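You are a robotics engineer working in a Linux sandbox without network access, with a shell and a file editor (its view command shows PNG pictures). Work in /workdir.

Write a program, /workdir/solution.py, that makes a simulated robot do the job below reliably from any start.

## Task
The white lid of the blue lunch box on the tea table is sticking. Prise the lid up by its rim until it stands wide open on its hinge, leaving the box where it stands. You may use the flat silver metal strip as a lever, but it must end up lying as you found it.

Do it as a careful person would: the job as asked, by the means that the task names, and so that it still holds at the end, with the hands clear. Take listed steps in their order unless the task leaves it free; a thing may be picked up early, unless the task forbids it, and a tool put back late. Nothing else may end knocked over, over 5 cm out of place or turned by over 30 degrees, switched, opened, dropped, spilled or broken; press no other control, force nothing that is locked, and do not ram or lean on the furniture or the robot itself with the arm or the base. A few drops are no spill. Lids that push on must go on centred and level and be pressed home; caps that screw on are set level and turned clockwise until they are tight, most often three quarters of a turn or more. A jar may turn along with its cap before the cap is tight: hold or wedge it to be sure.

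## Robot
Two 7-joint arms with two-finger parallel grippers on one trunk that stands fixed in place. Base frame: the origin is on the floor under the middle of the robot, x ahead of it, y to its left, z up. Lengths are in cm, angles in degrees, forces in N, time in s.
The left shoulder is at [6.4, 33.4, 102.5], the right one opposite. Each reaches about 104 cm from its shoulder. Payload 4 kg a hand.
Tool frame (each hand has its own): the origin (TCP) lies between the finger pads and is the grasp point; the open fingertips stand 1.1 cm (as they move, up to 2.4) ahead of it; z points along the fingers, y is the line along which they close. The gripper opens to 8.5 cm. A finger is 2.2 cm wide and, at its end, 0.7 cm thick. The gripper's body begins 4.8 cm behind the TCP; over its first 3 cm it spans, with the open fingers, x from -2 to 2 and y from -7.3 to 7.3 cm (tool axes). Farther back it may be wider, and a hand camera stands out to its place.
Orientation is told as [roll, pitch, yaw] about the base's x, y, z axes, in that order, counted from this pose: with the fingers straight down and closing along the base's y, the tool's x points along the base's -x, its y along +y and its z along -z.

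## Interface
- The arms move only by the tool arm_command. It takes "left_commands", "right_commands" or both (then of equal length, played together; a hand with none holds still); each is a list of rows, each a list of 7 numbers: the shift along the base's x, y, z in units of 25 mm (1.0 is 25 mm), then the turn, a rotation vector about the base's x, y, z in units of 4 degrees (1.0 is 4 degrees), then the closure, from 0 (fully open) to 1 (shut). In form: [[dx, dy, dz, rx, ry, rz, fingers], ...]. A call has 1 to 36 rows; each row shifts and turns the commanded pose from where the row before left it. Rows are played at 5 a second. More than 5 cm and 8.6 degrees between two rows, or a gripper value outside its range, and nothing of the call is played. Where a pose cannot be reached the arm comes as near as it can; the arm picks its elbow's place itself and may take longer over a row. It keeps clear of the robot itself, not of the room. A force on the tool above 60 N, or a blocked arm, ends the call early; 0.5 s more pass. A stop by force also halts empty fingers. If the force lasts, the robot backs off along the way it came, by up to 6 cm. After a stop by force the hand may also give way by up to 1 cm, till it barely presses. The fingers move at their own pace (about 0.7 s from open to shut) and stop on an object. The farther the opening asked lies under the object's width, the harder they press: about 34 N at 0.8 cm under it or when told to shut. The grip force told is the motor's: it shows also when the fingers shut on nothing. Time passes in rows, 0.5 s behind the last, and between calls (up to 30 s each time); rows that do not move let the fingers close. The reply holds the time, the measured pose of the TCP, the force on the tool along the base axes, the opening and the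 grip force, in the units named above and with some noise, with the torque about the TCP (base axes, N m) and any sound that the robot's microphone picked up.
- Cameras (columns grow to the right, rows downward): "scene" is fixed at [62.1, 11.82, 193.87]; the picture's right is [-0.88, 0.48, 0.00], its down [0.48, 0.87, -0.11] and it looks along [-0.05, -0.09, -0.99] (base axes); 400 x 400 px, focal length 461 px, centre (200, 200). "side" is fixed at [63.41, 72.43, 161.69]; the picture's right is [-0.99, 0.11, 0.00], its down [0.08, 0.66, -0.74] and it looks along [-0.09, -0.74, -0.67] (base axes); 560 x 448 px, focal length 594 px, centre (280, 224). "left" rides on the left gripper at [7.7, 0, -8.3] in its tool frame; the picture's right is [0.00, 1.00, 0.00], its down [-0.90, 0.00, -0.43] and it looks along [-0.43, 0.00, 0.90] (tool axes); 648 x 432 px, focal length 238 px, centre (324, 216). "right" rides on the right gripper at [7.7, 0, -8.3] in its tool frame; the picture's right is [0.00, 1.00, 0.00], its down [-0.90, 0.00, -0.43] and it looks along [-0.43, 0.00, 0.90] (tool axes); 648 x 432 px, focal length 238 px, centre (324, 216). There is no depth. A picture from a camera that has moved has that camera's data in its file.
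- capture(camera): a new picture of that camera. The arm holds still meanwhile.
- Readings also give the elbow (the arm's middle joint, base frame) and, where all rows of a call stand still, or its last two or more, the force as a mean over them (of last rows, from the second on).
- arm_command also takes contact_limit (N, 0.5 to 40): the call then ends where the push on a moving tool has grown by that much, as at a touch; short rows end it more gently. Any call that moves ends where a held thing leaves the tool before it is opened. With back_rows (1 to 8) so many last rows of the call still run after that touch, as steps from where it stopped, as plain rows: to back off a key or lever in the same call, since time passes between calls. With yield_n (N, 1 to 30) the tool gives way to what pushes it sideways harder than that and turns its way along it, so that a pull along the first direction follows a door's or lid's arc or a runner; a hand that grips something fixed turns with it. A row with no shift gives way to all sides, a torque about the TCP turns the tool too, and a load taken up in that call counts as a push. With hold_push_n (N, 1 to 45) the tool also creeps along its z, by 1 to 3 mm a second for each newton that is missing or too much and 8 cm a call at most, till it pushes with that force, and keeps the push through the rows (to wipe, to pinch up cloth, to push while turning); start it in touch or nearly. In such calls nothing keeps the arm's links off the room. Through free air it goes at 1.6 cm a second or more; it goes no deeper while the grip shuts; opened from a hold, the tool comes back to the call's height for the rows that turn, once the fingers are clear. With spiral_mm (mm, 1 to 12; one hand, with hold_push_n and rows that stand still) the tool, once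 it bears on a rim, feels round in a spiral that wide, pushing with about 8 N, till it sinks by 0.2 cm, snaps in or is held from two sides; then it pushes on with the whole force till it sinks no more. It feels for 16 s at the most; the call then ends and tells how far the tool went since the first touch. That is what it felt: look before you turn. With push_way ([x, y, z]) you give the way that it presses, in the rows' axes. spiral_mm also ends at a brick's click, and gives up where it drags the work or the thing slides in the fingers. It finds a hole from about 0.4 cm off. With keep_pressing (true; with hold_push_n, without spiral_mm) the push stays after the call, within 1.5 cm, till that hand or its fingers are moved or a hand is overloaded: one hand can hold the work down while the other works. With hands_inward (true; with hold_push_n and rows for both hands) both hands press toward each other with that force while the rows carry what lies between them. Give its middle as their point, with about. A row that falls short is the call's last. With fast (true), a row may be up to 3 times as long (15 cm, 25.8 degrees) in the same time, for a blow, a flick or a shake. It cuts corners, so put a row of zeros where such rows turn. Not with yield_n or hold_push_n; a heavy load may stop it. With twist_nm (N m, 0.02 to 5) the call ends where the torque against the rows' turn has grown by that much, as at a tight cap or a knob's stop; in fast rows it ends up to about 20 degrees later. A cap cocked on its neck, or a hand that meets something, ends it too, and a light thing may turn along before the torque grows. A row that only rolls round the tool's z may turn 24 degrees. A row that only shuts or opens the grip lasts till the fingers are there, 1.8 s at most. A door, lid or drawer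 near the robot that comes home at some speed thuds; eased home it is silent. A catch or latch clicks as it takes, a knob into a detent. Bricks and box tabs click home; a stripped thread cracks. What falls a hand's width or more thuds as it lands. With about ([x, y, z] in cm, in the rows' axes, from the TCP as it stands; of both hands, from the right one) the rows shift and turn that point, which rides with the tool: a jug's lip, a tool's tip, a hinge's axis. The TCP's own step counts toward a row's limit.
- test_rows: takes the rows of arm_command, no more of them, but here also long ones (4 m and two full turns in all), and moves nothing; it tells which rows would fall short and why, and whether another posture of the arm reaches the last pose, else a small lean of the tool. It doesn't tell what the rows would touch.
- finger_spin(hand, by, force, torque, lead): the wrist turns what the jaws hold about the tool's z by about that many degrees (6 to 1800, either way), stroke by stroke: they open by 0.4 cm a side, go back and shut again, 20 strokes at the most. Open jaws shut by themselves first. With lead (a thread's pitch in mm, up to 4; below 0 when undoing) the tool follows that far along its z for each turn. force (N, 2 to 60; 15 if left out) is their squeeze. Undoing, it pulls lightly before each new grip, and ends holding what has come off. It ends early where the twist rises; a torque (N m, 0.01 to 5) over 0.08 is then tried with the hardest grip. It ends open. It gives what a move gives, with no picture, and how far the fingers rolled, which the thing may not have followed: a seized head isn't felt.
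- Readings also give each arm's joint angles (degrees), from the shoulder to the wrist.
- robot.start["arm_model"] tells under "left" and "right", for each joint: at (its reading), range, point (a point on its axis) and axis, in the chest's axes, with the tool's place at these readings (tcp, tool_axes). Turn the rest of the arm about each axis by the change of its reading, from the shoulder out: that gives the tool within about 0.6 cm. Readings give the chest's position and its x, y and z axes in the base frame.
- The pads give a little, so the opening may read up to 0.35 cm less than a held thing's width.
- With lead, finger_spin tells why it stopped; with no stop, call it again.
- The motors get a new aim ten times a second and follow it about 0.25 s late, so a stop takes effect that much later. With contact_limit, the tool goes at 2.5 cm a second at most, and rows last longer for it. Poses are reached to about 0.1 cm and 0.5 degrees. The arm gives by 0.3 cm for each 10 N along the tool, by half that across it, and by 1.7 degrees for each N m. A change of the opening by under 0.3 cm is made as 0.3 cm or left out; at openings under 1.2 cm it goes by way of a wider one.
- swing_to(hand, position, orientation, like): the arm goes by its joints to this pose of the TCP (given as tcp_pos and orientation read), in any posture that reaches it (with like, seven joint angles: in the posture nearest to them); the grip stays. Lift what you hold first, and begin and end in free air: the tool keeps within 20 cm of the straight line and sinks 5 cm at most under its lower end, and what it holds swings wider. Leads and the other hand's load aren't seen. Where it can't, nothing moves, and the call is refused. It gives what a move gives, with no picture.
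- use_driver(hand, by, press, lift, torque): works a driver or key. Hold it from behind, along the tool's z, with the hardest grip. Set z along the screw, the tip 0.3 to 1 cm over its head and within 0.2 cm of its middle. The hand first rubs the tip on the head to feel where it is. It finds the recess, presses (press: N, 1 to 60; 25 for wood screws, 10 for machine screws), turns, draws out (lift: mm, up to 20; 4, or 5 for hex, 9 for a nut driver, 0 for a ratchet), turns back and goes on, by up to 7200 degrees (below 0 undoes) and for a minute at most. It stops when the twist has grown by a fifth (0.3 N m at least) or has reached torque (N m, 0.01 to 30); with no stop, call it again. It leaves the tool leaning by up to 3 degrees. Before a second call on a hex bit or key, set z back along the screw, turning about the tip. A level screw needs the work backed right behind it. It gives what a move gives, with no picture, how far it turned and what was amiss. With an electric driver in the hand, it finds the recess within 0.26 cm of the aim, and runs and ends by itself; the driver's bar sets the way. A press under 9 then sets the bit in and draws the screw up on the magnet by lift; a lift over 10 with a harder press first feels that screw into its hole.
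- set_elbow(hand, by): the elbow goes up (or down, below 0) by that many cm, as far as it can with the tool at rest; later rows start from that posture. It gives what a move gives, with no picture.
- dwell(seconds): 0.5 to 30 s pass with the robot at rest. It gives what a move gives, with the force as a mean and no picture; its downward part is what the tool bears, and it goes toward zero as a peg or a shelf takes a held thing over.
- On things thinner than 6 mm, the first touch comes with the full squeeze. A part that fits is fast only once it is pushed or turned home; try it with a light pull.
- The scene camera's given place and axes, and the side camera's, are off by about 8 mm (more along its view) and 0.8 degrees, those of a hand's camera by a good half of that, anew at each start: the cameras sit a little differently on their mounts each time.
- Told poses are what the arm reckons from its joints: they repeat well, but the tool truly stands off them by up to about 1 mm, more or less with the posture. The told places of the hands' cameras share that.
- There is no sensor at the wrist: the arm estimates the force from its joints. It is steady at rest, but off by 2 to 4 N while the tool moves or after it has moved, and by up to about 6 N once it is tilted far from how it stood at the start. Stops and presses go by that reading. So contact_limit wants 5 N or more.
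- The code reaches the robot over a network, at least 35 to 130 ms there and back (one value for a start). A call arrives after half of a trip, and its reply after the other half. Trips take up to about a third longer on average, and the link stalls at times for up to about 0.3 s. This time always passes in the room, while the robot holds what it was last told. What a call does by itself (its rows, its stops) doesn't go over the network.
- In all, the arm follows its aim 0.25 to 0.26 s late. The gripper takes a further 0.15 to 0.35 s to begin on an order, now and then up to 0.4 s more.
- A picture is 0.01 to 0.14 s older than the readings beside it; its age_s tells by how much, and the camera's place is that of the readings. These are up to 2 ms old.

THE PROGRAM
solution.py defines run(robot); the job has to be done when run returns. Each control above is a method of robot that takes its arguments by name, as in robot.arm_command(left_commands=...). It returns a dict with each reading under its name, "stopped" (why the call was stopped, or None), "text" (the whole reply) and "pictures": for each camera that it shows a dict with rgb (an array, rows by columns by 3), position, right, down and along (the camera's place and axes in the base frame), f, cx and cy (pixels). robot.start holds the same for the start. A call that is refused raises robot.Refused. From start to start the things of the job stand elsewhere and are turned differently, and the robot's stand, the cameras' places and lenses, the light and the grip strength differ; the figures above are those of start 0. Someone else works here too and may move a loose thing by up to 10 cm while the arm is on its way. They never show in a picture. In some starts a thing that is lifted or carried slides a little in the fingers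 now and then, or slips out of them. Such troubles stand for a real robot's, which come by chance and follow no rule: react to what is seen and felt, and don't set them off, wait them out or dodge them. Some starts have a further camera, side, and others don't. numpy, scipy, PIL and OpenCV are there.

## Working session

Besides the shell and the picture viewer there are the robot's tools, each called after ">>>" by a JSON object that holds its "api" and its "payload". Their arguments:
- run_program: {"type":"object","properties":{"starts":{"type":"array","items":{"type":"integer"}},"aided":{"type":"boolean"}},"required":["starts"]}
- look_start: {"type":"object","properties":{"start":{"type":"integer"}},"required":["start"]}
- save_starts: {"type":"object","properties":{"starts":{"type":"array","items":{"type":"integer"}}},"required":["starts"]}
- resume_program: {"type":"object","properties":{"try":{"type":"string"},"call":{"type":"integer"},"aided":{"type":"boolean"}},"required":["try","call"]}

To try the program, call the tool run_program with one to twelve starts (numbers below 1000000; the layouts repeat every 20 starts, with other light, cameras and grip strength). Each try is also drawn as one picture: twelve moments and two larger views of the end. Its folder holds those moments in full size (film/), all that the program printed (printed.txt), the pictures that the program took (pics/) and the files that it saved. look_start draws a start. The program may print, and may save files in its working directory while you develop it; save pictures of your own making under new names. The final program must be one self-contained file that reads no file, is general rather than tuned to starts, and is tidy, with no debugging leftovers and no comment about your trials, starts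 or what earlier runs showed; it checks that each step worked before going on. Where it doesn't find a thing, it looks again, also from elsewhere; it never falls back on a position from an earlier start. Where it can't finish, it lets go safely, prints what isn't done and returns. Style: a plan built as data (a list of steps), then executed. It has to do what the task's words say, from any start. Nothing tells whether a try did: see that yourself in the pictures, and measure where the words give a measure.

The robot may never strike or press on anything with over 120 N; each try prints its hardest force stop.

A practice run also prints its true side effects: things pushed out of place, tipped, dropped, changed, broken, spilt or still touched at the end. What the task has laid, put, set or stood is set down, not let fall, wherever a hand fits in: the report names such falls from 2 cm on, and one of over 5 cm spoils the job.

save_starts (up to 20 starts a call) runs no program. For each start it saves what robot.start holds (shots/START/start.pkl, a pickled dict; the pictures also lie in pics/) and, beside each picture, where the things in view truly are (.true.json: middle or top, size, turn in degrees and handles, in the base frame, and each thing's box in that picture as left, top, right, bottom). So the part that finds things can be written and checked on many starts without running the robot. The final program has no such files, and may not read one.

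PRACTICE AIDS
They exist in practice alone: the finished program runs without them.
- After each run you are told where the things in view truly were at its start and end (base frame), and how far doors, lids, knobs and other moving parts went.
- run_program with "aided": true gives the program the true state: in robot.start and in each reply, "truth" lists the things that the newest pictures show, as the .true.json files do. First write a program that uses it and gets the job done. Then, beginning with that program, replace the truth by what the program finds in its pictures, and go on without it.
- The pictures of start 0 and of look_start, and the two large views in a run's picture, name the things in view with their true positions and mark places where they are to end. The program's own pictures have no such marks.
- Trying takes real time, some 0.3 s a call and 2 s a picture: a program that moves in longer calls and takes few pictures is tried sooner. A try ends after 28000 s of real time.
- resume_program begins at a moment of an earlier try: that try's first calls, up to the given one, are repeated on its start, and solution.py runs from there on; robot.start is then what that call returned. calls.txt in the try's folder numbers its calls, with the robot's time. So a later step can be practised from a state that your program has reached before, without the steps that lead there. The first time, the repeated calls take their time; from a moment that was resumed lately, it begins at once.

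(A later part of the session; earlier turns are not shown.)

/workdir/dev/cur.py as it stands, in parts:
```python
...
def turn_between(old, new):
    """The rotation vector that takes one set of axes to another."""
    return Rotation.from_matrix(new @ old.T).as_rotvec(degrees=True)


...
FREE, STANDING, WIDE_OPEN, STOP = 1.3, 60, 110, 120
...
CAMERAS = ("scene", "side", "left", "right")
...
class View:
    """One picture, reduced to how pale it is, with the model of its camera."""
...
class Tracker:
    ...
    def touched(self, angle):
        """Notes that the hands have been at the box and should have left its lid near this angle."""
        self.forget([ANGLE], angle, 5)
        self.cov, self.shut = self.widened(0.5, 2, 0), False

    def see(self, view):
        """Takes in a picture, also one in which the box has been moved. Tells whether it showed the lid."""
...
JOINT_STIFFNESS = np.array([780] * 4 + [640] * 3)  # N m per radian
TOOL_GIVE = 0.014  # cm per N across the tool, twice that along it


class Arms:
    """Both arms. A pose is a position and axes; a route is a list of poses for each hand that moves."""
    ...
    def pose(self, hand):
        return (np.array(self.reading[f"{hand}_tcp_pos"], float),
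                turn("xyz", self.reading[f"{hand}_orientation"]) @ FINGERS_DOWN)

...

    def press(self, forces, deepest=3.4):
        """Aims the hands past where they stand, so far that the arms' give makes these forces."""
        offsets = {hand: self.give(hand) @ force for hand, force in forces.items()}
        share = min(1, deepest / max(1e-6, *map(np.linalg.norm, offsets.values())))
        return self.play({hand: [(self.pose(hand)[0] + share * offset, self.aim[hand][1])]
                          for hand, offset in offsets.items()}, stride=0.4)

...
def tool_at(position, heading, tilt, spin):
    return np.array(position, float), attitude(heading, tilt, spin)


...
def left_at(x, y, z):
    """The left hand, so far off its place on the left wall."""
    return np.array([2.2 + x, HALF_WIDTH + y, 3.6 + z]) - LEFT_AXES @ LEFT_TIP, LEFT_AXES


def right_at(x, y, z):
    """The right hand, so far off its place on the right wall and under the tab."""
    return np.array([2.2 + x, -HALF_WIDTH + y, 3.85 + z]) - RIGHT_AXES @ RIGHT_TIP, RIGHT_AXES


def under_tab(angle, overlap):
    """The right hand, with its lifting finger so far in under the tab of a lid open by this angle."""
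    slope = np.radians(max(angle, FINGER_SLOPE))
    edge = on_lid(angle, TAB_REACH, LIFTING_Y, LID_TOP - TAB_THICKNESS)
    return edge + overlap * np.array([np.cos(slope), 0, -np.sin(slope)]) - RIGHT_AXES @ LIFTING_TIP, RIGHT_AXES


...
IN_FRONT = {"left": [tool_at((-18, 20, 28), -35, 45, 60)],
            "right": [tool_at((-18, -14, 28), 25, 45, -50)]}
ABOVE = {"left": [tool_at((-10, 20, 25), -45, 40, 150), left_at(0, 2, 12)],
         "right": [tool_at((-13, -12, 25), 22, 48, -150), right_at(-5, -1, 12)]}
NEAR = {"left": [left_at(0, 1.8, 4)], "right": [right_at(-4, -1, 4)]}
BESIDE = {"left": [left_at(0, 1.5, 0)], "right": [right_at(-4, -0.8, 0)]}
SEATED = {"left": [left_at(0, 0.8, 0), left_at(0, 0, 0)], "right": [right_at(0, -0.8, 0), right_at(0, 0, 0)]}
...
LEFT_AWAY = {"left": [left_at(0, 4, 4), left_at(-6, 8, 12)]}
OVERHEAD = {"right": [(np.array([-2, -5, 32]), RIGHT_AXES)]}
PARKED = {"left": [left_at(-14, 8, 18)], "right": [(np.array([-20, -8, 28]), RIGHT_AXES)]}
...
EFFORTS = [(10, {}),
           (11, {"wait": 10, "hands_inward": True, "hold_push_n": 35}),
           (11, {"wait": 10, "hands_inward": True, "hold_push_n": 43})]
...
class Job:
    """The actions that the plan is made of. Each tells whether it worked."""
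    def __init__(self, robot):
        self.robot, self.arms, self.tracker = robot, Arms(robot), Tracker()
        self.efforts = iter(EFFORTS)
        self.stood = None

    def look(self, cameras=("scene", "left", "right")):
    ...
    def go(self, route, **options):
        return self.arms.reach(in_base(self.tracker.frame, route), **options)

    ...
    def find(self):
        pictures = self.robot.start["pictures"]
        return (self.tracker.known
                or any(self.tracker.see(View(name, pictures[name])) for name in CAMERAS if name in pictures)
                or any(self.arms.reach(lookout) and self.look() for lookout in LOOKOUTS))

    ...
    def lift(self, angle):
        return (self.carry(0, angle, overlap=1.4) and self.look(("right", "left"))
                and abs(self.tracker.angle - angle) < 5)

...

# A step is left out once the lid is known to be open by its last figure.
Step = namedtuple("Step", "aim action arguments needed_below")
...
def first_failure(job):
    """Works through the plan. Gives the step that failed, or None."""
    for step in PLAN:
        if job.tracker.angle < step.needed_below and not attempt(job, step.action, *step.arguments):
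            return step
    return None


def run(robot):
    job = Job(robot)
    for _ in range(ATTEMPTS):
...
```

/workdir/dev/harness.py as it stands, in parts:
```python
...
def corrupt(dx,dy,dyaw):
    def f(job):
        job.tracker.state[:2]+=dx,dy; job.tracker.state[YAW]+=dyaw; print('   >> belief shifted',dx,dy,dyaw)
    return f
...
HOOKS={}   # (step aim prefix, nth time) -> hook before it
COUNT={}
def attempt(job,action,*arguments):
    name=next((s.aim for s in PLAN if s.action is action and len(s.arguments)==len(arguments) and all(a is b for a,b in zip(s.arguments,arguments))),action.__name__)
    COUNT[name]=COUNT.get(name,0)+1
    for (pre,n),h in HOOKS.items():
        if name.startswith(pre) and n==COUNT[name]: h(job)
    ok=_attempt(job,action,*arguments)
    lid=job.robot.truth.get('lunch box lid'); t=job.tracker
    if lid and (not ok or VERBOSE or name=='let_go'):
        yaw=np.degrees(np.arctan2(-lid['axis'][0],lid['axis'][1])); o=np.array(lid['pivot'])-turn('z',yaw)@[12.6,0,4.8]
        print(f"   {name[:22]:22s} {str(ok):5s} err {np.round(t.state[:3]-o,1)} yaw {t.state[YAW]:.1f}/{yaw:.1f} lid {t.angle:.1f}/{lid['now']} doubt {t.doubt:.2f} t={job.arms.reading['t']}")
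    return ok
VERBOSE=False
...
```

```bash
cd /workdir; cat > dev/f2.py <<'EOF'
_play=Arms.play
def play(s,route,*a,**k):
    want={h:p[-1] for h,p in route.items()}
    ok=_play(s,route,*a,**k)
    e={h:want[h][0]-s.pose(h)[0] for h in want}
    if not ok or max(map(np.linalg.norm,e.values()))>1:
        print('   play',ok,*[f"{h[0]} e={np.round(e[h],1)} |{np.linalg.norm(e[h]):.2f}| rot {np.linalg.norm(turn_between(s.pose(h)[1],want[h][1])):.1f} F={s.reading[h+'_ft_force']}" for h in e])
        if not ok: print('      ',s.reading['stopped'])
    return ok
Arms.play=play
def setup(spy,layout):
    H=HOOKS
    if layout==2: H['set the fingers',1]=corrupt(1.5,1,3)
EOF
cat dev/cur.py dev/harness.py dev/f2.py > solution.py
```

```text
(no output)
```

>>> {"api": "run_program", "payload": {"starts": [202,221,225], "aided": true}}

```text
start 202: the program ran to its end; ended at 51 s after 34 calls; force stops 0; side effects: none; picture: runs/031_start202/film.png
truly, at the start (base frame, cm): lunch box lid middle [73.8, 1.0, 93.2], turned to -0.0 degrees (shut 0.0, open 120.0); short track offcut middle [94.7, 32.0, 88.6], turned 104.0 degrees; microwave door middle [67.6, -41.4, 102.1], turned to 0.0 degrees (shut 0.0, open 100.0)
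truly, at the end (base frame, cm): lunch box lid middle [85.8, 2.3, 98.4], turned to 120.0 degrees (shut 0.0, open 120.0); short track offcut middle [94.7, 32.0, 88.6], turned 104.0 degrees; kettle switch middle [66.1, 41.3, 91.8], turned to 0.0 degrees (shut 0.0, open 14.0); kettle lid middle [75.9, 46.5, 109.5], turned to -0.0 degrees (shut 0.0, open 82.0); kettle middle [75.8, 43.7, 99.4], turned -90.0 degrees; lunch box middle [75.8, 2.2, 90.4], turned -90.0 degrees; kettle base middle [75.8, 46.8, 89.1], turned -90.0 degrees; microwave door middle [67.6, -41.4, 102.1], turned to 0.0 degrees (shut 0.0, open 100.0)
truly, parts that move: lunch box lid turns from 0 (shut) to 120 (open) degrees: -0 at the start, -0 to 120 on the way, 120 at the end; microwave door turns from 0 (shut) to 100 (open) degrees: 0 at the start, 0 to 0 on the way, 0 at the end; kettle switch turns from 0 (shut) to 14 (open) degrees: 0 at the start, 0 to 0 on the way, 0 at the end; kettle lid turns from 0 (shut) to 82 (open) degrees: -0 at the start, -0 to -0 on the way, -0 at the end; microwave turntable turns from 0 (shut) to 90 (open) degrees: 0 at the start, 0 to 0 on the way, 0 at the end; store window handle turns from 0 (shut) to 90 (open) degrees: 0 at the start, 0 to 0 on the way, 0 at the end
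   >> belief shifted 1.5 1 3
   play True l e=[-0.6 -2.  -0.7] |2.26| rot 1.9 F=[0.4, 21.8, 5.0] r e=[-0.4  2.1  0.3] |2.13| rot 2.5 F=[0.2, -22.4, -3.7]
   play True l e=[-0.9 -3.  -1.1] |3.29| rot 2.6 F=[-0.3, 29.9, 8.6] r e=[-0.6  3.1  0.5] |3.17| rot 3.6 F=[1.3, -29.3, -2.8]
   play True l e=[-0.8 -3.  -1. ] |3.25| rot 2.6 F=[-2.9, 30.4, 9.2] r e=[-0.8  3.   0.2] |3.13| rot 3.9 F=[3.7, -29.2, 0.9]
The lid stands at 121 degrees; the box moved 0.2 cm and turned 0 degrees.

start 221: the program ran to its end; ended at 53 s after 34 calls; force stops 0; side effects: none; picture: runs/031_start221/film.png
truly, at the start (base frame, cm): lunch box lid middle [78.8, 1.0, 93.2], turned to -0.0 degrees (shut 0.0, open 120.0); short track offcut middle [68.8, 22.9, 88.6], turned 62.0 degrees
truly, at the end (base frame, cm): lunch box lid middle [89.0, 1.1, 98.4], turned to 120.0 degrees (shut 0.0, open 120.0); short track offcut middle [68.8, 22.9, 88.6], turned 62.0 degrees; kettle switch middle [71.1, 41.3, 91.8], turned to 0.0 degrees (shut 0.0, open 14.0); kettle lid middle [80.9, 46.5, 109.5], turned to -0.0 degrees (shut 0.0, open 82.0); kettle middle [80.8, 43.7, 99.4], turned -90.0 degrees; lunch box middle [79.0, 1.2, 90.4], turned -91.0 degrees; kettle base middle [80.8, 46.8, 89.1], turned -90.0 degrees; microwave door middle [72.6, -41.4, 102.1], turned to 0.0 degrees (shut 0.0, open 100.0)
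truly, parts that move: lunch box lid turns from 0 (shut) to 120 (open) degrees: -0 at the start, -0 to 120 on the way, 120 at the end; kettle switch turns from 0 (shut) to 14 (open) degrees: 0 at the start, 0 to 0 on the way, 0 at the end; microwave door turns from 0 (shut) to 100 (open) degrees: 0 at the start, 0 to 0 on the way, 0 at the end; kettle lid turns from 0 (shut) to 82 (open) degrees: -0 at the start, -0 to -0 on the way, -0 at the end; microwave turntable turns from 0 (shut) to 90 (open) degrees: 0 at the start, 0 to 0 on the way, 0 at the end
   play True l e=[-0.7 -2.  -0.7] |2.19| rot 1.9 F=[0.3, 19.9, 8.2] r e=[-0.5  2.   0.1] |2.05| rot 2.1 F=[-1.5, -20.3, 0.2]
   play True l e=[-1.  -2.9 -1. ] |3.26| rot 2.5 F=[0.6, 30.1, 12.1] r e=[-0.6  3.   0.2] |3.06| rot 3.0 F=[-0.8, -29.8, 0.5]
   play True l e=[-1.  -2.9 -0.9] |3.19| rot 2.6 F=[0.6, 29.2, 11.6] r e=[-0.8  3.  -0.1] |3.09| rot 3.5 F=[1.0, -28.6, 1.1]
The lid stands at 120 degrees; the box moved 0.4 cm and turned 0 degrees.

start 225: the program ran to its end; ended at 51 s after 34 calls; force stops 0; side effects: none; picture: runs/031_start225/film.png
truly, at the start (base frame, cm): lunch box lid middle [78.8, -4.0, 93.2], turned to -0.0 degrees (shut 0.0, open 120.0); short track offcut middle [103.2, 21.8, 88.6], turned 94.0 degrees
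truly, at the end (base frame, cm): lunch box lid middle [88.7, -4.1, 98.4], turned to 120.0 degrees (shut 0.0, open 120.0); short track offcut middle [103.2, 21.8, 88.6], turned 94.0 degrees; kettle switch middle [71.1, 36.3, 91.8], turned to 0.0 degrees (shut 0.0, open 14.0); kettle lid middle [80.9, 41.5, 109.5], turned to -0.0 degrees (shut 0.0, open 82.0); lunch box middle [78.7, -4.1, 90.4], turned -90.0 degrees; kettle middle [80.8, 38.7, 99.4], turned -90.0 degrees; kettle base middle [80.8, 41.8, 89.1], turned -90.0 degrees; microwave door middle [72.6, -46.4, 102.1], turned to 0.0 degrees (shut 0.0, open 100.0)
truly, parts that move: lunch box lid turns from 0 (shut) to 120 (open) degrees: -0 at the start, -0 to 120 on the way, 120 at the end; kettle switch turns from 0 (shut) to 14 (open) degrees: 0 at the start, 0 to 0 on the way, 0 at the end; kettle lid turns from 0 (shut) to 82 (open) degrees: -0 at the start, -0 to -0 on the way, -0 at the end; microwave door turns from 0 (shut) to 100 (open) degrees: 0 at the start, 0 to 0 on the way, 0 at the end; microwave turntable turns from 0 (shut) to 90 (open) degrees: 0 at the start, 0 to 0 on the way, 0 at the end
   play True l e=[-0.7 -2.  -0.8] |2.28| rot 2.3 F=[1.9, 19.9, 9.0] r e=[-0.5  2.   0.1] |2.10| rot 2.4 F=[3.3, -19.5, -0.4]
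   play True l e=[-1.  -3.  -1.1] |3.37| rot 3.0 F=[1.8, 29.9, 13.2] r e=[-0.7  2.9  0.2] |3.04| rot 3.4 F=[2.2, -27.7, 0.5]
   play True l e=[-1.  -3.  -0.9] |3.24| rot 3.0 F=[0.6, 30.1, 11.9] r e=[-0.7  3.   0.2] |3.06| rot 3.6 F=[3.4, -28.2, 1.3]
The lid stands at 120 degrees; the box moved 0.2 cm and turned 0 degrees.
```

```bash
cd /workdir; cat > solution.py <<'EOF'
def run(robot):
    print(robot.start['text'][:1500])
EOF
```

```text
(no output)
```

>>> {"api": "resume_program", "payload": {"try": "runs/030_start202", "call": 42, "aided": true}}

```text
start 202: the program ran to its end; ended at 51 s after 0 calls; force stops 0; side effects: lunch box is still touched; picture: runs/032_start202/film.png
truly, at the start (base frame, cm): lunch box lid middle [73.8, 1.0, 93.2], turned to -0.0 degrees (shut 0.0, open 120.0); short track offcut middle [94.7, 32.0, 88.6], turned 104.0 degrees; microwave door middle [67.6, -41.4, 102.1], turned to 0.0 degrees (shut 0.0, open 100.0)
truly, at the end (base frame, cm): lunch box lid middle [75.5, 1.7, 93.2], turned to -0.0 degrees (shut 0.0, open 120.0); short track offcut middle [94.7, 32.0, 88.6], turned 104.0 degrees; lunch box middle [75.6, 1.7, 90.4], turned -91.0 degrees; kettle switch middle [66.1, 41.3, 91.8], turned to 0.0 degrees (shut 0.0, open 14.0); kettle middle [75.8, 43.7, 99.4], turned -90.0 degrees; kettle base middle [75.8, 46.8, 89.1], turned -90.0 degrees; vacuum flask middle [100.7, -14.3, 100.6], turned 0.0 degrees; kettle lid middle [75.9, 46.5, 109.5], turned to -0.0 degrees (shut 0.0, open 82.0); microwave cord middle [101.8, -23.7, 89.3]; microwave door middle [67.6, -41.4, 102.1], turned to 0.0 degrees (shut 0.0, open 100.0); flask cup middle [100.7, -14.3, 111.2], turned 0.0 degrees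; microwave plug middle [107.0, -16.0, 94.5], turned -90.0 degrees; microwave turntable middle [84.1, -42.2, 92.8], turned to 0.0 degrees (shut 0.0, open 90.0); kettle base cord middle [96.5, 46.8, 88.6]; mug middle [86.8, -35.0, 119.7], turned 0.0 degrees
truly, parts that move: lunch box lid turns from 0 (shut) to 120 (open) degrees: -0 at the start, -0 to -0 on the way, -0 at the end; microwave door turns from 0 (shut) to 100 (open) degrees: 0 at the start, 0 to 0 on the way, 0 at the end; kettle switch turns from 0 (shut) to 14 (open) degrees: 0 at the start, 0 to 0 on the way, 0 at the end; kettle lid turns from 0 (shut) to 82 (open) degrees: -0 at the start, -0 to -0 on the way, -0 at the end; microwave turntable turns from 0 (shut) to 90 (open) degrees: 0 at the start, 0 to 0 on the way, 0 at the end
t: 51.1
left_tcp_pos: [70.76, 13.28, 93.06]
left_orientation: [-1.8, 34.7, 125.8]
left_ft_force: [-1.4, 2.0, -0.9]
left_mean force: [-1.62, 30.09, 11.93]
left_wrist_torque: [-0.17, 0.14, -0.2]
left_finger_gap: 0.0
left_grip_force: 30.9
left_joint angles: [17.7, 40.7, 19.9, 81.6, -55.3, 46.9, 83.7]
left_elbow: [32.5, 25.21, 134.21]
right_tcp_pos: [68.86, -4.01, 91.6]
right_orientation: [2.1, 54.7, -164.4]
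right_ft_force: [0.8, -2.3, -1.1]
right_mean force: [1.93, -26.45, 0.95]
right_wrist_torque: [-0.08, -0.08, -0.2]
right_finger_gap: 8.53
right_grip_force: 0.4
right_joint angles: [63.7, 48.7, 51.7, 106.7, 37.0, -21.2, -69.3]
right_elbow: [20.79, -4.7, 129.92]
left joints allow a turn about the tool's z of: [170.0, -260.0]
right joints allow a turn about the tool's z of: [340.0, -350.0]
chest position: [-0.01, -0.0, 102.47]
chest axes: [[1.0, 0.0, 0.0], [0.0, 1.0, 0.0], [0.0, 0.0, 1.0]]
stops so far: 1
stopped in row 5 (right hand): the arm was blocked (hand on something outside); the commanded pose is now the measured one
```

>>> {"api": "resume_program", "payload": {"try": "runs/030_start202", "call": 41, "aided": true}}

```text
start 202: the program ran to its end; ended at 49 s after 0 calls; force stops 0; side effects: lunch box is still touched; picture: runs/033_start202/film.png
truly, at the start (base frame, cm): lunch box lid middle [73.8, 1.0, 93.2], turned to -0.0 degrees (shut 0.0, open 120.0); short track offcut middle [94.7, 32.0, 88.6], turned 104.0 degrees; microwave door middle [67.6, -41.4, 102.1], turned to 0.0 degrees (shut 0.0, open 100.0)
truly, at the end (base frame, cm): lunch box lid middle [75.5, 1.9, 93.2], turned to -0.0 degrees (shut 0.0, open 120.0); short track offcut middle [94.7, 32.0, 88.6], turned 104.0 degrees; lunch box middle [75.6, 1.9, 90.4], turned -91.0 degrees; kettle switch middle [66.1, 41.3, 91.8], turned to 0.0 degrees (shut 0.0, open 14.0); kettle middle [75.8, 43.7, 99.4], turned -90.0 degrees; kettle base middle [75.8, 46.8, 89.1], turned -90.0 degrees; vacuum flask middle [100.7, -14.3, 100.6], turned 0.0 degrees; kettle lid middle [75.9, 46.5, 109.5], turned to -0.0 degrees (shut 0.0, open 82.0); microwave cord middle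 [101.8, -23.7, 89.3]; microwave door middle [67.6, -41.4, 102.1], turned to 0.0 degrees (shut 0.0, open 100.0); flask cup middle [100.7, -14.3, 111.2], turned 0.0 degrees; microwave plug middle [107.0, -16.0, 94.5], turned -90.0 degrees; microwave turntable middle [84.1, -42.2, 92.8], turned to 0.0 degrees (shut 0.0, open 90.0); kettle base cord middle [96.5, 46.8, 88.6]; mug middle [86.8, -35.0, 119.7], turned 0.0 degrees
truly, parts that move: lunch box lid turns from 0 (shut) to 120 (open) degrees: -0 at the start, -0 to -0 on the way, -0 at the end; microwave door turns from 0 (shut) to 100 (open) degrees: 0 at the start, 0 to 0 on the way, 0 at the end; kettle switch turns from 0 (shut) to 14 (open) degrees: 0 at the start, 0 to 0 on the way, 0 at the end; kettle lid turns from 0 (shut) to 82 (open) degrees: -0 at the start, -0 to -0 on the way, -0 at the end; microwave turntable turns from 0 (shut) to 90 (open) degrees: 0 at the start, 0 to 0 on the way, 0 at the end
t: 49.1
left_tcp_pos: [70.75, 13.34, 93.06]
left_orientation: [-1.1, 34.9, 125.3]
left_ft_force: [-2.4, 20.4, 9.0]
left_mean force: [-2.41, 20.45, 9.11]
left_wrist_torque: [-0.03, -0.03, 0.01]
left_finger_gap: 0.0
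left_grip_force: 30.8
left_joint angles: [17.2, 41.2, 20.1, 80.8, -55.7, 48.5, 84.5]
left_elbow: [32.8, 25.31, 134.01]
right_tcp_pos: [68.78, -3.83, 91.69]
right_orientation: [0.7, 54.9, -163.7]
right_ft_force: [1.0, -21.0, -0.6]
right_mean force: [1.0, -20.93, -0.59]
right_wrist_torque: [-0.01, -0.16, -0.54]
right_finger_gap: 8.56
right_grip_force: 0.8
right_joint angles: [63.0, 48.6, 52.0, 107.3, 38.6, -24.2, -69.7]
right_elbow: [21.19, -4.9, 129.92]
left joints allow a turn about the tool's z of: [170.0, -260.0]
right joints allow a turn about the tool's z of: [340.0, -350.0]
chest position: [-0.04, -0.0, 102.47]
chest axes: [[1.0, 0.0, 0.0003], [0.0, 1.0, 0.0], [-0.0003, 0.0, 1.0]]
```

```bash
cd /workdir; python3 - <<'EOF'
s=open('dev/cur.py').read()
def rep(a,b):
    global s
    assert s.count(a)==1,a
    s=s.replace(a,b)
rep("def press(self, forces, deepest=3.4):","def press(self, forces):")
rep("share = min(1, deepest / max(","share = min(1, DEEPEST_AIM / max(")
rep("TOOL_GIVE = 0.014  # cm per N across the tool, twice that along it\n",
    "TOOL_GIVE = 0.014  # cm per N across the tool, twice that along it\nDEEPEST_AIM = 3.3  # an arm held much farther from its aim than this counts as blocked\n")
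rep('''ABOVE = {"left": [tool_at((-10, 20, 25), -45, 40, 150), left_at(0, 2, 12)],
         "right": [tool_at((-13, -12, 25), 22, 48, -150), right_at(-5, -1, 12)]}
''','''TURNED_OVER = {"left": [tool_at((-10, 20, 25), -45, 40, 150)],
               "right": [tool_at((-13, -12, 25), 22, 48, -150)]}
ABOVE = {"left": [left_at(0, 2, 12)], "right": [right_at(-5, -1, 12)]}
''')
rep('''        return (self.tracker.known
                or any(self.tracker.see(View(name, pictures[name])) for name in CAMERAS if name in pictures)
''','''        return (any(self.tracker.see(View(name, pictures[name])) for name in CAMERAS if name in pictures)
''')
rep('''                and abs(self.tracker.angle - angle) < 5)''','''                and self.tracker.angle > angle - 5)''')
a=s.index("# A step is left out once"); b=s.index("def attempt(")
s=s[:a]+'''# After a setback the plan starts over. It leaves out the steps that are done once only, and
# those that are needed only below a lid angle that has been reached.
Step = namedtuple("Step", "aim action arguments below once", defaults=((), np.inf, False))
PLAN = [
    Step("find the lunch box", Job.find, once=True),
    Step("measure the box from the front", Job.survey, (IN_FRONT,), once=True),
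    Step("turn the wrists over", Job.go, (TURNED_OVER,), once=True),
    Step("measure the box from above", Job.survey, (ABOVE,), below=STANDING),
    Step("come near the box", Job.approach, (NEAR, 1.0), below=STANDING),
    Step("come down beside the box", Job.approach, (BESIDE, 0.6), below=STANDING),
    Step("set the fingers on the walls and under the tab", Job.approach, (SEATED, 0.5), below=FREE),
    Step("prise the lid free", Job.prise, below=FREE),
    Step("take the left hand away", Job.go, (LEFT_AWAY,), below=STANDING),
    Step("lift the lid", Job.lift, (28,), below=STANDING),
    Step("swing the lid over", Job.swing, (STOP - 2,), below=WIDE_OPEN),
    Step("see the lid stand wide open", Job.inspect, (OVERHEAD,)),
    Step("take the hands clear", Job.go, (PARKED,)),
]


'''+s[b:]
rep('''    for step in PLAN:
        if job.tracker.angle < step.needed_below and not attempt(job, step.action, *step.arguments):
            return step
    return None
''','''    for step in PLAN:
        if job.tracker.angle >= step.below or (step.once and step.aim in job.done):
            continue
        if not attempt(job, step.action, *step.arguments):
            return step
        job.done.add(step.aim)
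    return None
''')
rep("        self.stood = None\n","        self.done, self.stood = set(), None\n")
open('dev/cur.py','w').write(s)
EOF
cat > dev/f3.py <<'EOF'
def slip_at(to):
    def f(job):
        old=Job.carry
        def once(s,first,last,overlap):
            Job.carry=old
            old(s,first,to,overlap)
            s.go({'right':[under_tab(to,-1.5),under_tab(last,-2.5)]},stride=1.1)
            s.tracker.touched(last); return True
        Job.carry=once; print('   >> tab slips at',to)
    return f
def blank(spy,names,always):
    for n in names:
        if n in spy.start['pictures']: spy.start['pictures'][n]['rgb']=np.zeros_like(spy.start['pictures'][n]['rgb'])
    spy.blank=set(always); print('   >> blank',names,always,list(spy.start['pictures']))
def efforts(l):
    def f(job): job.efforts=iter(l)
    return f
def setup(spy,layout):
    global VERBOSE
    H=HOOKS
    if layout==0: blank(spy,['scene'],['scene']); VERBOSE=True
    if layout==1: blank(spy,CAMERAS,['scene']); VERBOSE=True
    if layout==2: H['swing',1]=slip_at(55)
    if layout==3: H['swing',1]=slip_at(80)
    if layout==5: H['prise',1]=efforts([(0.1,{}),EFFORTS[2]])
    if layout==7: H['prise',1]=efforts([(0.1,{}),EFFORTS[1]])
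EOF
cat dev/cur.py dev/harness.py dev/f3.py > solution.py; python3 -m py_compile solution.py
```

```text
(no output)
```

>>> {"api": "run_program", "payload": {"starts": [240,241,242,243,245,247], "aided": true}}

```text
start 240: the program ran to its end; ended at 54 s after 35 calls; force stops 0; side effects: none; picture: runs/034_start240/film.png
truly, at the start (base frame, cm): lunch box lid middle [68.8, 6.0, 93.2], turned to -0.0 degrees (shut 0.0, open 120.0); short track offcut middle [84.9, 15.3, 88.6], turned 84.0 degrees; microwave door middle [62.6, -36.4, 102.1], turned to 0.0 degrees (shut 0.0, open 100.0)
truly, at the end (base frame, cm): lunch box lid middle [78.9, 5.9, 98.4], turned to 120.0 degrees (shut 0.0, open 120.0); short track offcut middle [84.9, 15.3, 88.6], turned 84.0 degrees; kettle switch middle [61.1, 46.3, 91.8], turned to 0.0 degrees (shut 0.0, open 14.0); kettle lid middle [70.9, 51.5, 109.5], turned to -0.0 degrees (shut 0.0, open 82.0); lunch box middle [69.0, 5.9, 90.4], turned -90.0 degrees; kettle middle [70.8, 48.7, 99.4], turned -90.0 degrees; kettle base middle [70.8, 51.8, 89.1], turned -90.0 degrees; microwave door middle [62.6, -36.4, 102.1], turned to 0.0 degrees (shut 0.0, open 100.0)
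truly, parts that move: lunch box lid turns from 0 (shut) to 120 (open) degrees: -0 at the start, -0 to 120 on the way, 120 at the end; microwave door turns from 0 (shut) to 100 (open) degrees: 0 at the start, 0 to 0 on the way, 0 at the end; kettle switch turns from 0 (shut) to 14 (open) degrees: 0 at the start, 0 to 0 on the way, 0 at the end; kettle lid turns from 0 (shut) to 82 (open) degrees: -0 at the start, -0 to -0 on the way, -0 at the end; microwave turntable turns from 0 (shut) to 90 (open) degrees: 0 at the start, 0 to 0 on the way, 0 at the end
   >> blank ['scene'] ['scene'] ['scene', 'right', 'left', 'side']
   find the lunch box     True  err [-1.4 -0.2 -0.8] yaw -0.0/-0.0 lid -0.0/-0.0 doubt 1.58 t=0.0
   measure the box from t True  err [-0.7 -0.1  0.2] yaw 0.2/-0.0 lid 0.0/-0.0 doubt 0.45 t=3.5
   turn the wrists over   True  err [-0.7 -0.1  0.2] yaw 0.2/-0.0 lid 0.0/-0.0 doubt 0.45 t=7.9
   measure the box from a True  err [ 0.2 -0.   0.1] yaw 0.1/-0.0 lid 0.0/-0.0 doubt 0.09 t=10.9
   come near the box      True  err [ 0.1 -0.   0.1] yaw 0.0/-0.0 lid -0.0/-0.0 doubt 0.07 t=15.5
   come down beside the b True  err [ 0.1 -0.   0.1] yaw 0.1/-0.0 lid -0.0/-0.0 doubt 0.07 t=18.3
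   set the fingers on the True  err [ 0.1 -0.   0.1] yaw 0.1/-0.0 lid -0.0/-0.0 doubt 0.07 t=21.6
   prise the lid free     True  err [0.1 0.  0.1] yaw -0.6/-0.6 lid 2.6/2.6 doubt 0.08 t=36.4
   take the left hand awa True  err [0.1 0.  0.1] yaw -0.6/-0.6 lid 2.6/2.6 doubt 0.08 t=39.1
   lift the lid           True  err [0.1 0.1 0.1] yaw -0.2/-0.0 lid 27.9/28.0 doubt 0.08 t=41.9
   swing the lid over     True  err [ 0.1 -0.   0.1] yaw -0.2/-0.0 lid 118.0/120.0 doubt 0.51 t=48.2
   see the lid stand wide True  err [ 0.1 -0.1  0.1] yaw -0.0/-0.0 lid 123.1/120.0 doubt 0.11 t=51.0
   take the hands clear   True  err [ 0.1 -0.1  0.1] yaw -0.0/-0.0 lid 123.1/120.0 doubt 0.11 t=53.8
The lid stands at 123 degrees; the box moved 0.2 cm and turned 0 degrees.

start 241: the program ran to its end; ended at 59 s after 39 calls; force stops 0; side effects: none; picture: runs/034_start241/film.png
truly, at the start (base frame, cm): lunch box lid middle [78.8, 1.0, 93.2], turned to -0.0 degrees (shut 0.0, open 120.0); short track offcut middle [68.8, 22.9, 88.6], turned 62.0 degrees; kettle switch middle [71.1, 41.3, 91.8], turned to 0.0 degrees (shut 0.0, open 14.0)
truly, at the end (base frame, cm): lunch box lid middle [89.1, 1.4, 98.4], turned to 120.0 degrees (shut 0.0, open 120.0); short track offcut middle [68.8, 22.9, 88.6], turned 62.0 degrees; kettle switch middle [71.1, 41.3, 91.8], turned to 0.0 degrees (shut 0.0, open 14.0); kettle lid middle [80.9, 46.5, 109.5], turned to -0.0 degrees (shut 0.0, open 82.0); lunch box middle [79.2, 1.1, 90.4], turned -88.0 degrees; kettle middle [80.8, 43.7, 99.4], turned -90.0 degrees; kettle base middle [80.8, 46.8, 89.1], turned -90.0 degrees; microwave door middle [72.6, -41.4, 102.1], turned to 0.0 degrees (shut 0.0, open 100.0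)
truly, parts that move: lunch box lid turns from 0 (shut) to 120 (open) degrees: -0 at the start, -0 to 120 on the way, 120 at the end; kettle switch turns from 0 (shut) to 14 (open) degrees: 0 at the start, 0 to 0 on the way, 0 at the end; microwave door turns from 0 (shut) to 100 (open) degrees: 0 at the start, 0 to 0 on the way, 0 at the end; kettle lid turns from 0 (shut) to 82 (open) degrees: -0 at the start, -0 to -0 on the way, -0 at the end; microwave turntable turns from 0 (shut) to 90 (open) degrees: 0 at the start, 0 to 0 on the way, 0 at the end
   >> blank ('scene', 'side', 'left', 'right') ['scene'] ['scene', 'right', 'left', 'side']
   find the lunch box     True  err [-0.9  0.4  0.1] yaw 0.2/-0.0 lid -0.0/-0.0 doubt 0.62 t=4.7
   measure the box from t True  err [-0.5  0.4 -0.1] yaw 0.0/-0.0 lid -0.0/-0.0 doubt 0.32 t=8.7
   turn the wrists over   True  err [-0.5  0.4 -0.1] yaw 0.0/-0.0 lid -0.0/-0.0 doubt 0.32 t=13.2
   measure the box from a True  err [-0.1  0.   0. ] yaw 0.2/-0.0 lid -0.0/-0.0 doubt 0.08 t=15.4
   come near the box      True  err [-0.1  0.   0. ] yaw 0.3/-0.0 lid -0.0/-0.0 doubt 0.07 t=20.0
   come down beside the b True  err [-0.1  0.   0. ] yaw 0.3/-0.0 lid -0.0/-0.0 doubt 0.06 t=23.0
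   set the fingers on the True  err [-0.1  0.   0. ] yaw 0.3/-0.0 lid -0.0/-0.0 doubt 0.06 t=26.4
   prise the lid free     True  err [-0.1  0.   0. ] yaw 1.5/1.1 lid 2.7/2.6 doubt 0.08 t=41.3
   take the left hand awa True  err [-0.1  0.   0. ] yaw 1.5/1.1 lid 2.7/2.6 doubt 0.08 t=44.1
   lift the lid           True  err [-0.1  0.   0. ] yaw 1.8/1.7 lid 28.1/28.2 doubt 0.07 t=47.0
   swing the lid over     True  err [-0.1  0.   0. ] yaw 1.8/1.7 lid 118.0/120.0 doubt 0.50 t=53.4
   see the lid stand wide True  err [0.3 0.  0. ] yaw 1.9/1.7 lid 118.9/120.0 doubt 0.11 t=56.2
   take the hands clear   True  err [0.3 0.  0. ] yaw 1.9/1.7 lid 118.9/120.0 doubt 0.11 t=59.1
The lid stands at 119 degrees; the box moved 0.6 cm and turned 2 degrees.

start 242: the program ran to its end; ended at 83 s after 59 calls; force stops 0; side effects: none; picture: runs/034_start242/film.png
truly, at the start (base frame, cm): lunch box lid middle [73.8, 1.0, 93.2], turned to -0.0 degrees (shut 0.0, open 120.0); short track offcut middle [94.7, 32.0, 88.6], turned 104.0 degrees
truly, at the end (base frame, cm): lunch box lid middle [84.3, 1.2, 98.4], turned to 120.0 degrees (shut 0.0, open 120.0); short track offcut middle [94.7, 32.0, 88.6], turned 104.0 degrees; kettle switch middle [66.1, 41.3, 91.8], turned to 0.0 degrees (shut 0.0, open 14.0); kettle lid middle [75.9, 46.5, 109.5], turned to -0.0 degrees (shut 0.0, open 82.0); lunch box middle [74.3, 1.1, 90.4], turned -89.0 degrees; kettle middle [75.8, 43.7, 99.4], turned -90.0 degrees; kettle base middle [75.8, 46.8, 89.1], turned -90.0 degrees; microwave door middle [67.6, -41.4, 102.1], turned to 0.0 degrees (shut 0.0, open 100.0)
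truly, parts that move: lunch box lid turns from 0 (shut) to 120 (open) degrees: -0 at the start, -0 to 120 on the way, 120 at the end; kettle switch turns from 0 (shut) to 14 (open) degrees: 0 at the start, 0 to 0 on the way, 0 at the end; microwave door turns from 0 (shut) to 100 (open) degrees: 0 at the start, 0 to 0 on the way, 0 at the end; kettle lid turns from 0 (shut) to 82 (open) degrees: -0 at the start, -0 to -0 on the way, -0 at the end; microwave turntable turns from 0 (shut) to 90 (open) degrees: 0 at the start, 0 to 0 on the way, 0 at the end; store window handle turns from 0 (shut) to 90 (open) degrees: 0 at the start, 0 to 0 on the way, 0 at the end
   >> tab slips at 55
   see the lid stand wide False err [ 0.2 -0.1  0.1] yaw 0.3/-0.0 lid 3.8/2.6 doubt 0.08 t=51.3
Could not see the lid stand wide open; letting go.
   let_go                 None  err [ 0.2 -0.1  0. ] yaw 0.3/-0.0 lid 2.9/2.6 doubt 0.07 t=55.3
The lid stands at 122 degrees; the box moved 0.1 cm and turned 1 degrees.

start 243: the program ran to its end; ended at 56 s after 36 calls; force stops 0; side effects: none; picture: runs/034_start243/film.png
truly, at the start (base frame, cm): lunch box lid middle [73.8, -4.0, 93.2], turned to -0.0 degrees (shut 0.0, open 120.0); short track offcut middle [75.1, 14.8, 88.6], turned -162.0 degrees
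truly, at the end (base frame, cm): lunch box lid middle [84.2, -3.5, 98.4], turned to 120.0 degrees (shut 0.0, open 120.0); short track offcut middle [75.1, 14.8, 88.6], turned -162.0 degrees; kettle switch middle [66.1, 36.3, 91.8], turned to 0.0 degrees (shut 0.0, open 14.0); kettle lid middle [75.9, 41.5, 109.5], turned to -0.0 degrees (shut 0.0, open 82.0); lunch box middle [74.2, -3.7, 90.4], turned -89.0 degrees; kettle middle [75.8, 38.7, 99.4], turned -90.0 degrees; kettle base middle [75.8, 41.8, 89.1], turned -90.0 degrees; microwave door middle [67.6, -46.4, 102.1], turned to 0.0 degrees (shut 0.0, open 100.0)
truly, parts that move: lunch box lid turns from 0 (shut) to 120 (open) degrees: -0 at the start, -0 to 120 on the way, 120 at the end; kettle switch turns from 0 (shut) to 14 (open) degrees: 0 at the start, 0 to 0 on the way, 0 at the end; kettle lid turns from 0 (shut) to 82 (open) degrees: -0 at the start, -0 to -0 on the way, -0 at the end; microwave door turns from 0 (shut) to 100 (open) degrees: 0 at the start, 0 to 0 on the way, 0 at the end; microwave turntable turns from 0 (shut) to 90 (open) degrees: 0 at the start, 0 to 0 on the way, 0 at the end
   >> tab slips at 80
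The lid stands at 124 degrees; the box moved 0.2 cm and turned 1 degrees.

start 245: the program ran to its end; ended at 83 s after 61 calls; force stops 0; side effects: none; picture: runs/034_start245/film.png
truly, at the start (base frame, cm): lunch box lid middle [78.8, -4.0, 93.2], turned to -0.0 degrees (shut 0.0, open 120.0); short track offcut middle [103.2, 21.8, 88.6], turned 94.0 degrees
truly, at the end (base frame, cm): lunch box lid middle [89.9, -3.8, 98.4], turned to 120.0 degrees (shut 0.0, open 120.0); short track offcut middle [103.2, 21.8, 88.6], turned 94.0 degrees; kettle switch middle [71.1, 36.3, 91.8], turned to 0.0 degrees (shut 0.0, open 14.0); kettle lid middle [80.9, 41.5, 109.5], turned to -0.0 degrees (shut 0.0, open 82.0); kettle middle [80.8, 38.7, 99.4], turned -90.0 degrees; lunch box middle [80.0, -3.8, 90.4], turned -90.0 degrees; kettle base middle [80.8, 41.8, 89.1], turned -90.0 degrees; microwave door middle [72.6, -46.4, 102.1], turned to 0.0 degrees (shut 0.0, open 100.0)
truly, parts that move: lunch box lid turns from 0 (shut) to 120 (open) degrees: -0 at the start, -0 to 120 on the way, 120 at the end; microwave door turns from 0 (shut) to 100 (open) degrees: 0 at the start, 0 to 0 on the way, 0 at the end; kettle switch turns from 0 (shut) to 14 (open) degrees: 0 at the start, 0 to 0 on the way, 0 at the end; kettle lid turns from 0 (shut) to 82 (open) degrees: -0 at the start, -0 to -0 on the way, -0 at the end; microwave turntable turns from 0 (shut) to 90 (open) degrees: 0 at the start, 0 to 0 on the way, 0 at the end; store window handle turns from 0 (shut) to 90 (open) degrees: 0 at the start, 0 to 0 on the way, 0 at the end
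   prise the lid free     False err [-0.1  0.   0.2] yaw 0.0/-0.0 lid -0.1/-0.0 doubt 0.09 t=31.4
Could not prise the lid free; letting go.
   let_go                 None  err [-0.   0.   0.2] yaw 0.0/-0.0 lid -0.0/-0.0 doubt 0.07 t=36.7
   stop: stopped in row 34 (left hand): the arm was blocked (hand on something outside); the commanded pose is now the  [1.0, 1.0, 0.4] [1.0, -1.8, -1.2]
The lid stands at 119 degrees; the box moved 1.1 cm and turned 0 degrees.

start 247: the program ran to its end; ended at 198 s after 161 calls; force stops 0; side effects: none; picture: runs/034_start247/film.png
truly, at the start (base frame, cm): lunch box lid middle [68.8, -4.0, 93.2], turned to -0.0 degrees (shut 0.0, open 120.0); short track offcut middle [51.2, -3.6, 88.6], turned 113.0 degrees; microwave door middle [62.6, -46.4, 102.1], turned to 0.0 degrees (shut 0.0, open 100.0); mug middle [81.8, -40.0, 119.7], turned 0.0 degrees
truly, at the end (base frame, cm): lunch box lid middle [70.5, -8.4, 93.2], turned to -0.0 degrees (shut 0.0, open 120.0); short track offcut middle [51.2, -3.6, 88.6], turned 113.0 degrees; lunch box middle [70.7, -8.4, 90.4], turned -104.0 degrees; kettle middle [70.8, 38.7, 99.4], turned -90.0 degrees; kettle lid middle [70.9, 41.5, 109.5], turned to -0.0 degrees (shut 0.0, open 82.0); microwave door middle [62.6, -46.4, 102.1], turned to 0.0 degrees (shut 0.0, open 100.0); kettle base middle [70.8, 41.8, 89.1], turned -90.0 degrees; flask cup middle [95.7, -19.3, 111.2], turned 0.0 degrees; mug middle [81.8, -40.0, 119.7], turned 0.0 degrees; vacuum flask middle [95.7, -19.3, 100.6], turned 0.0 degrees; kettle base cord middle [91.5, 41.8, 88.6]
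truly, parts that move: lunch box lid turns from 0 (shut) to 120 (open) degrees: -0 at the start, -0 to -0 on the way, -0 at the end; microwave door turns from 0 (shut) to 100 (open) degrees: 0 at the start, 0 to 0 on the way, 0 at the end; kettle lid turns from 0 (shut) to 82 (open) degrees: -0 at the start, -0 to -0 on the way, -0 at the end; kettle switch turns from 0 (shut) to 14 (open) degrees: 0 at the start, 0 to 0 on the way, 0 at the end; microwave turntable turns from 0 (shut) to 90 (open) degrees: 0 at the start, 0 to 0 on the way, 0 at the end
   prise the lid free     False err [ 0.1  0.2 -0. ] yaw -0.2/-0.0 lid 0.1/-0.0 doubt 0.09 t=32.9
Could not prise the lid free; letting go.
   let_go                 None  err [ 0.1  0.1 -0. ] yaw -0.2/-0.0 lid 0.1/-0.0 doubt 0.07 t=38.3
   stop: stopped in row 19 (right hand): the arm was blocked (hand on something outside); the commanded pose is now the [-0.1, 0.3, 0.8] [-1.2, -2.7, 0.4]
   prise the lid free     False err [ 0.2  0.1 -0. ] yaw -2.9/-2.9 lid 0.1/-0.0 doubt 0.08 t=65.5
Could not prise the lid free; letting go.
   let_go                 None  err [ 0.1  0.  -0. ] yaw -3.0/-2.9 lid 0.0/-0.0 doubt 0.06 t=70.9
   stop: stopped in row 12 (right hand): the arm was blocked (hand on something outside); the commanded pose is now the [-0.1, 1.4, 1.0] [-1.6, -5.2, -0.2]
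   prise the lid free     False err [ 0.2  0.2 -0.1] yaw -5.6/-5.1 lid -0.0/-0.0 doubt 0.07 t=96.2
Could not prise the lid free; letting go.
   let_go                 None  err [ 0.2  0.1 -0.1] yaw -5.5/-5.1 lid -0.0/-0.0 doubt 0.06 t=101.5
   stop: stopped in row 15 (right hand): the arm was blocked (hand on something outside); the commanded pose is now the [-0.5, 0.7, 2.1] [-1.7, -5.9, 0.2]
   prise the lid free     False err [ 0.2  0.1 -0.1] yaw -8.7/-8.6 lid 0.0/-0.0 doubt 0.07 t=127.9
Could not prise the lid free; letting go.
   let_go                 None  err [ 0.1  0.1 -0.1] yaw -8.8/-8.6 lid 0.0/-0.0 doubt 0.06 t=133.3
   stop: stopped in row 15 (right hand): the arm was blocked (hand on something outside); the commanded pose is now the [0.3, 1.4, 0.0] [-2.7, -5.5, 0.6]
   prise the lid free     False err [ 0.2  0.1 -0.1] yaw -12.5/-12.1 lid -0.0/-0.0 doubt 0.07 t=159.7
Could not prise the lid free; letting go.
   let_go                 None  err [ 0.1  0.  -0.1] yaw -12.6/-12.7 lid 0.0/-0.0 doubt 0.06 t=165.1
   stop: stopped in row 19 (right hand): the arm was blocked (hand on something outside); the commanded pose is now the [-0.4, -0.2, -0.6] [-1.6, -3.8, 0.5]
   prise the lid free     False err [ 0.2  0.1 -0.1] yaw -13.5/-13.3 lid -0.0/-0.0 doubt 0.07 t=192.2
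Could not prise the lid free; letting go.
   let_go                 None  err [ 0.2  0.  -0.1] yaw -13.6/-13.3 lid -0.0/-0.0 doubt 0.06 t=197.6
Not done: could not prise the lid free, nor go on from there.
```

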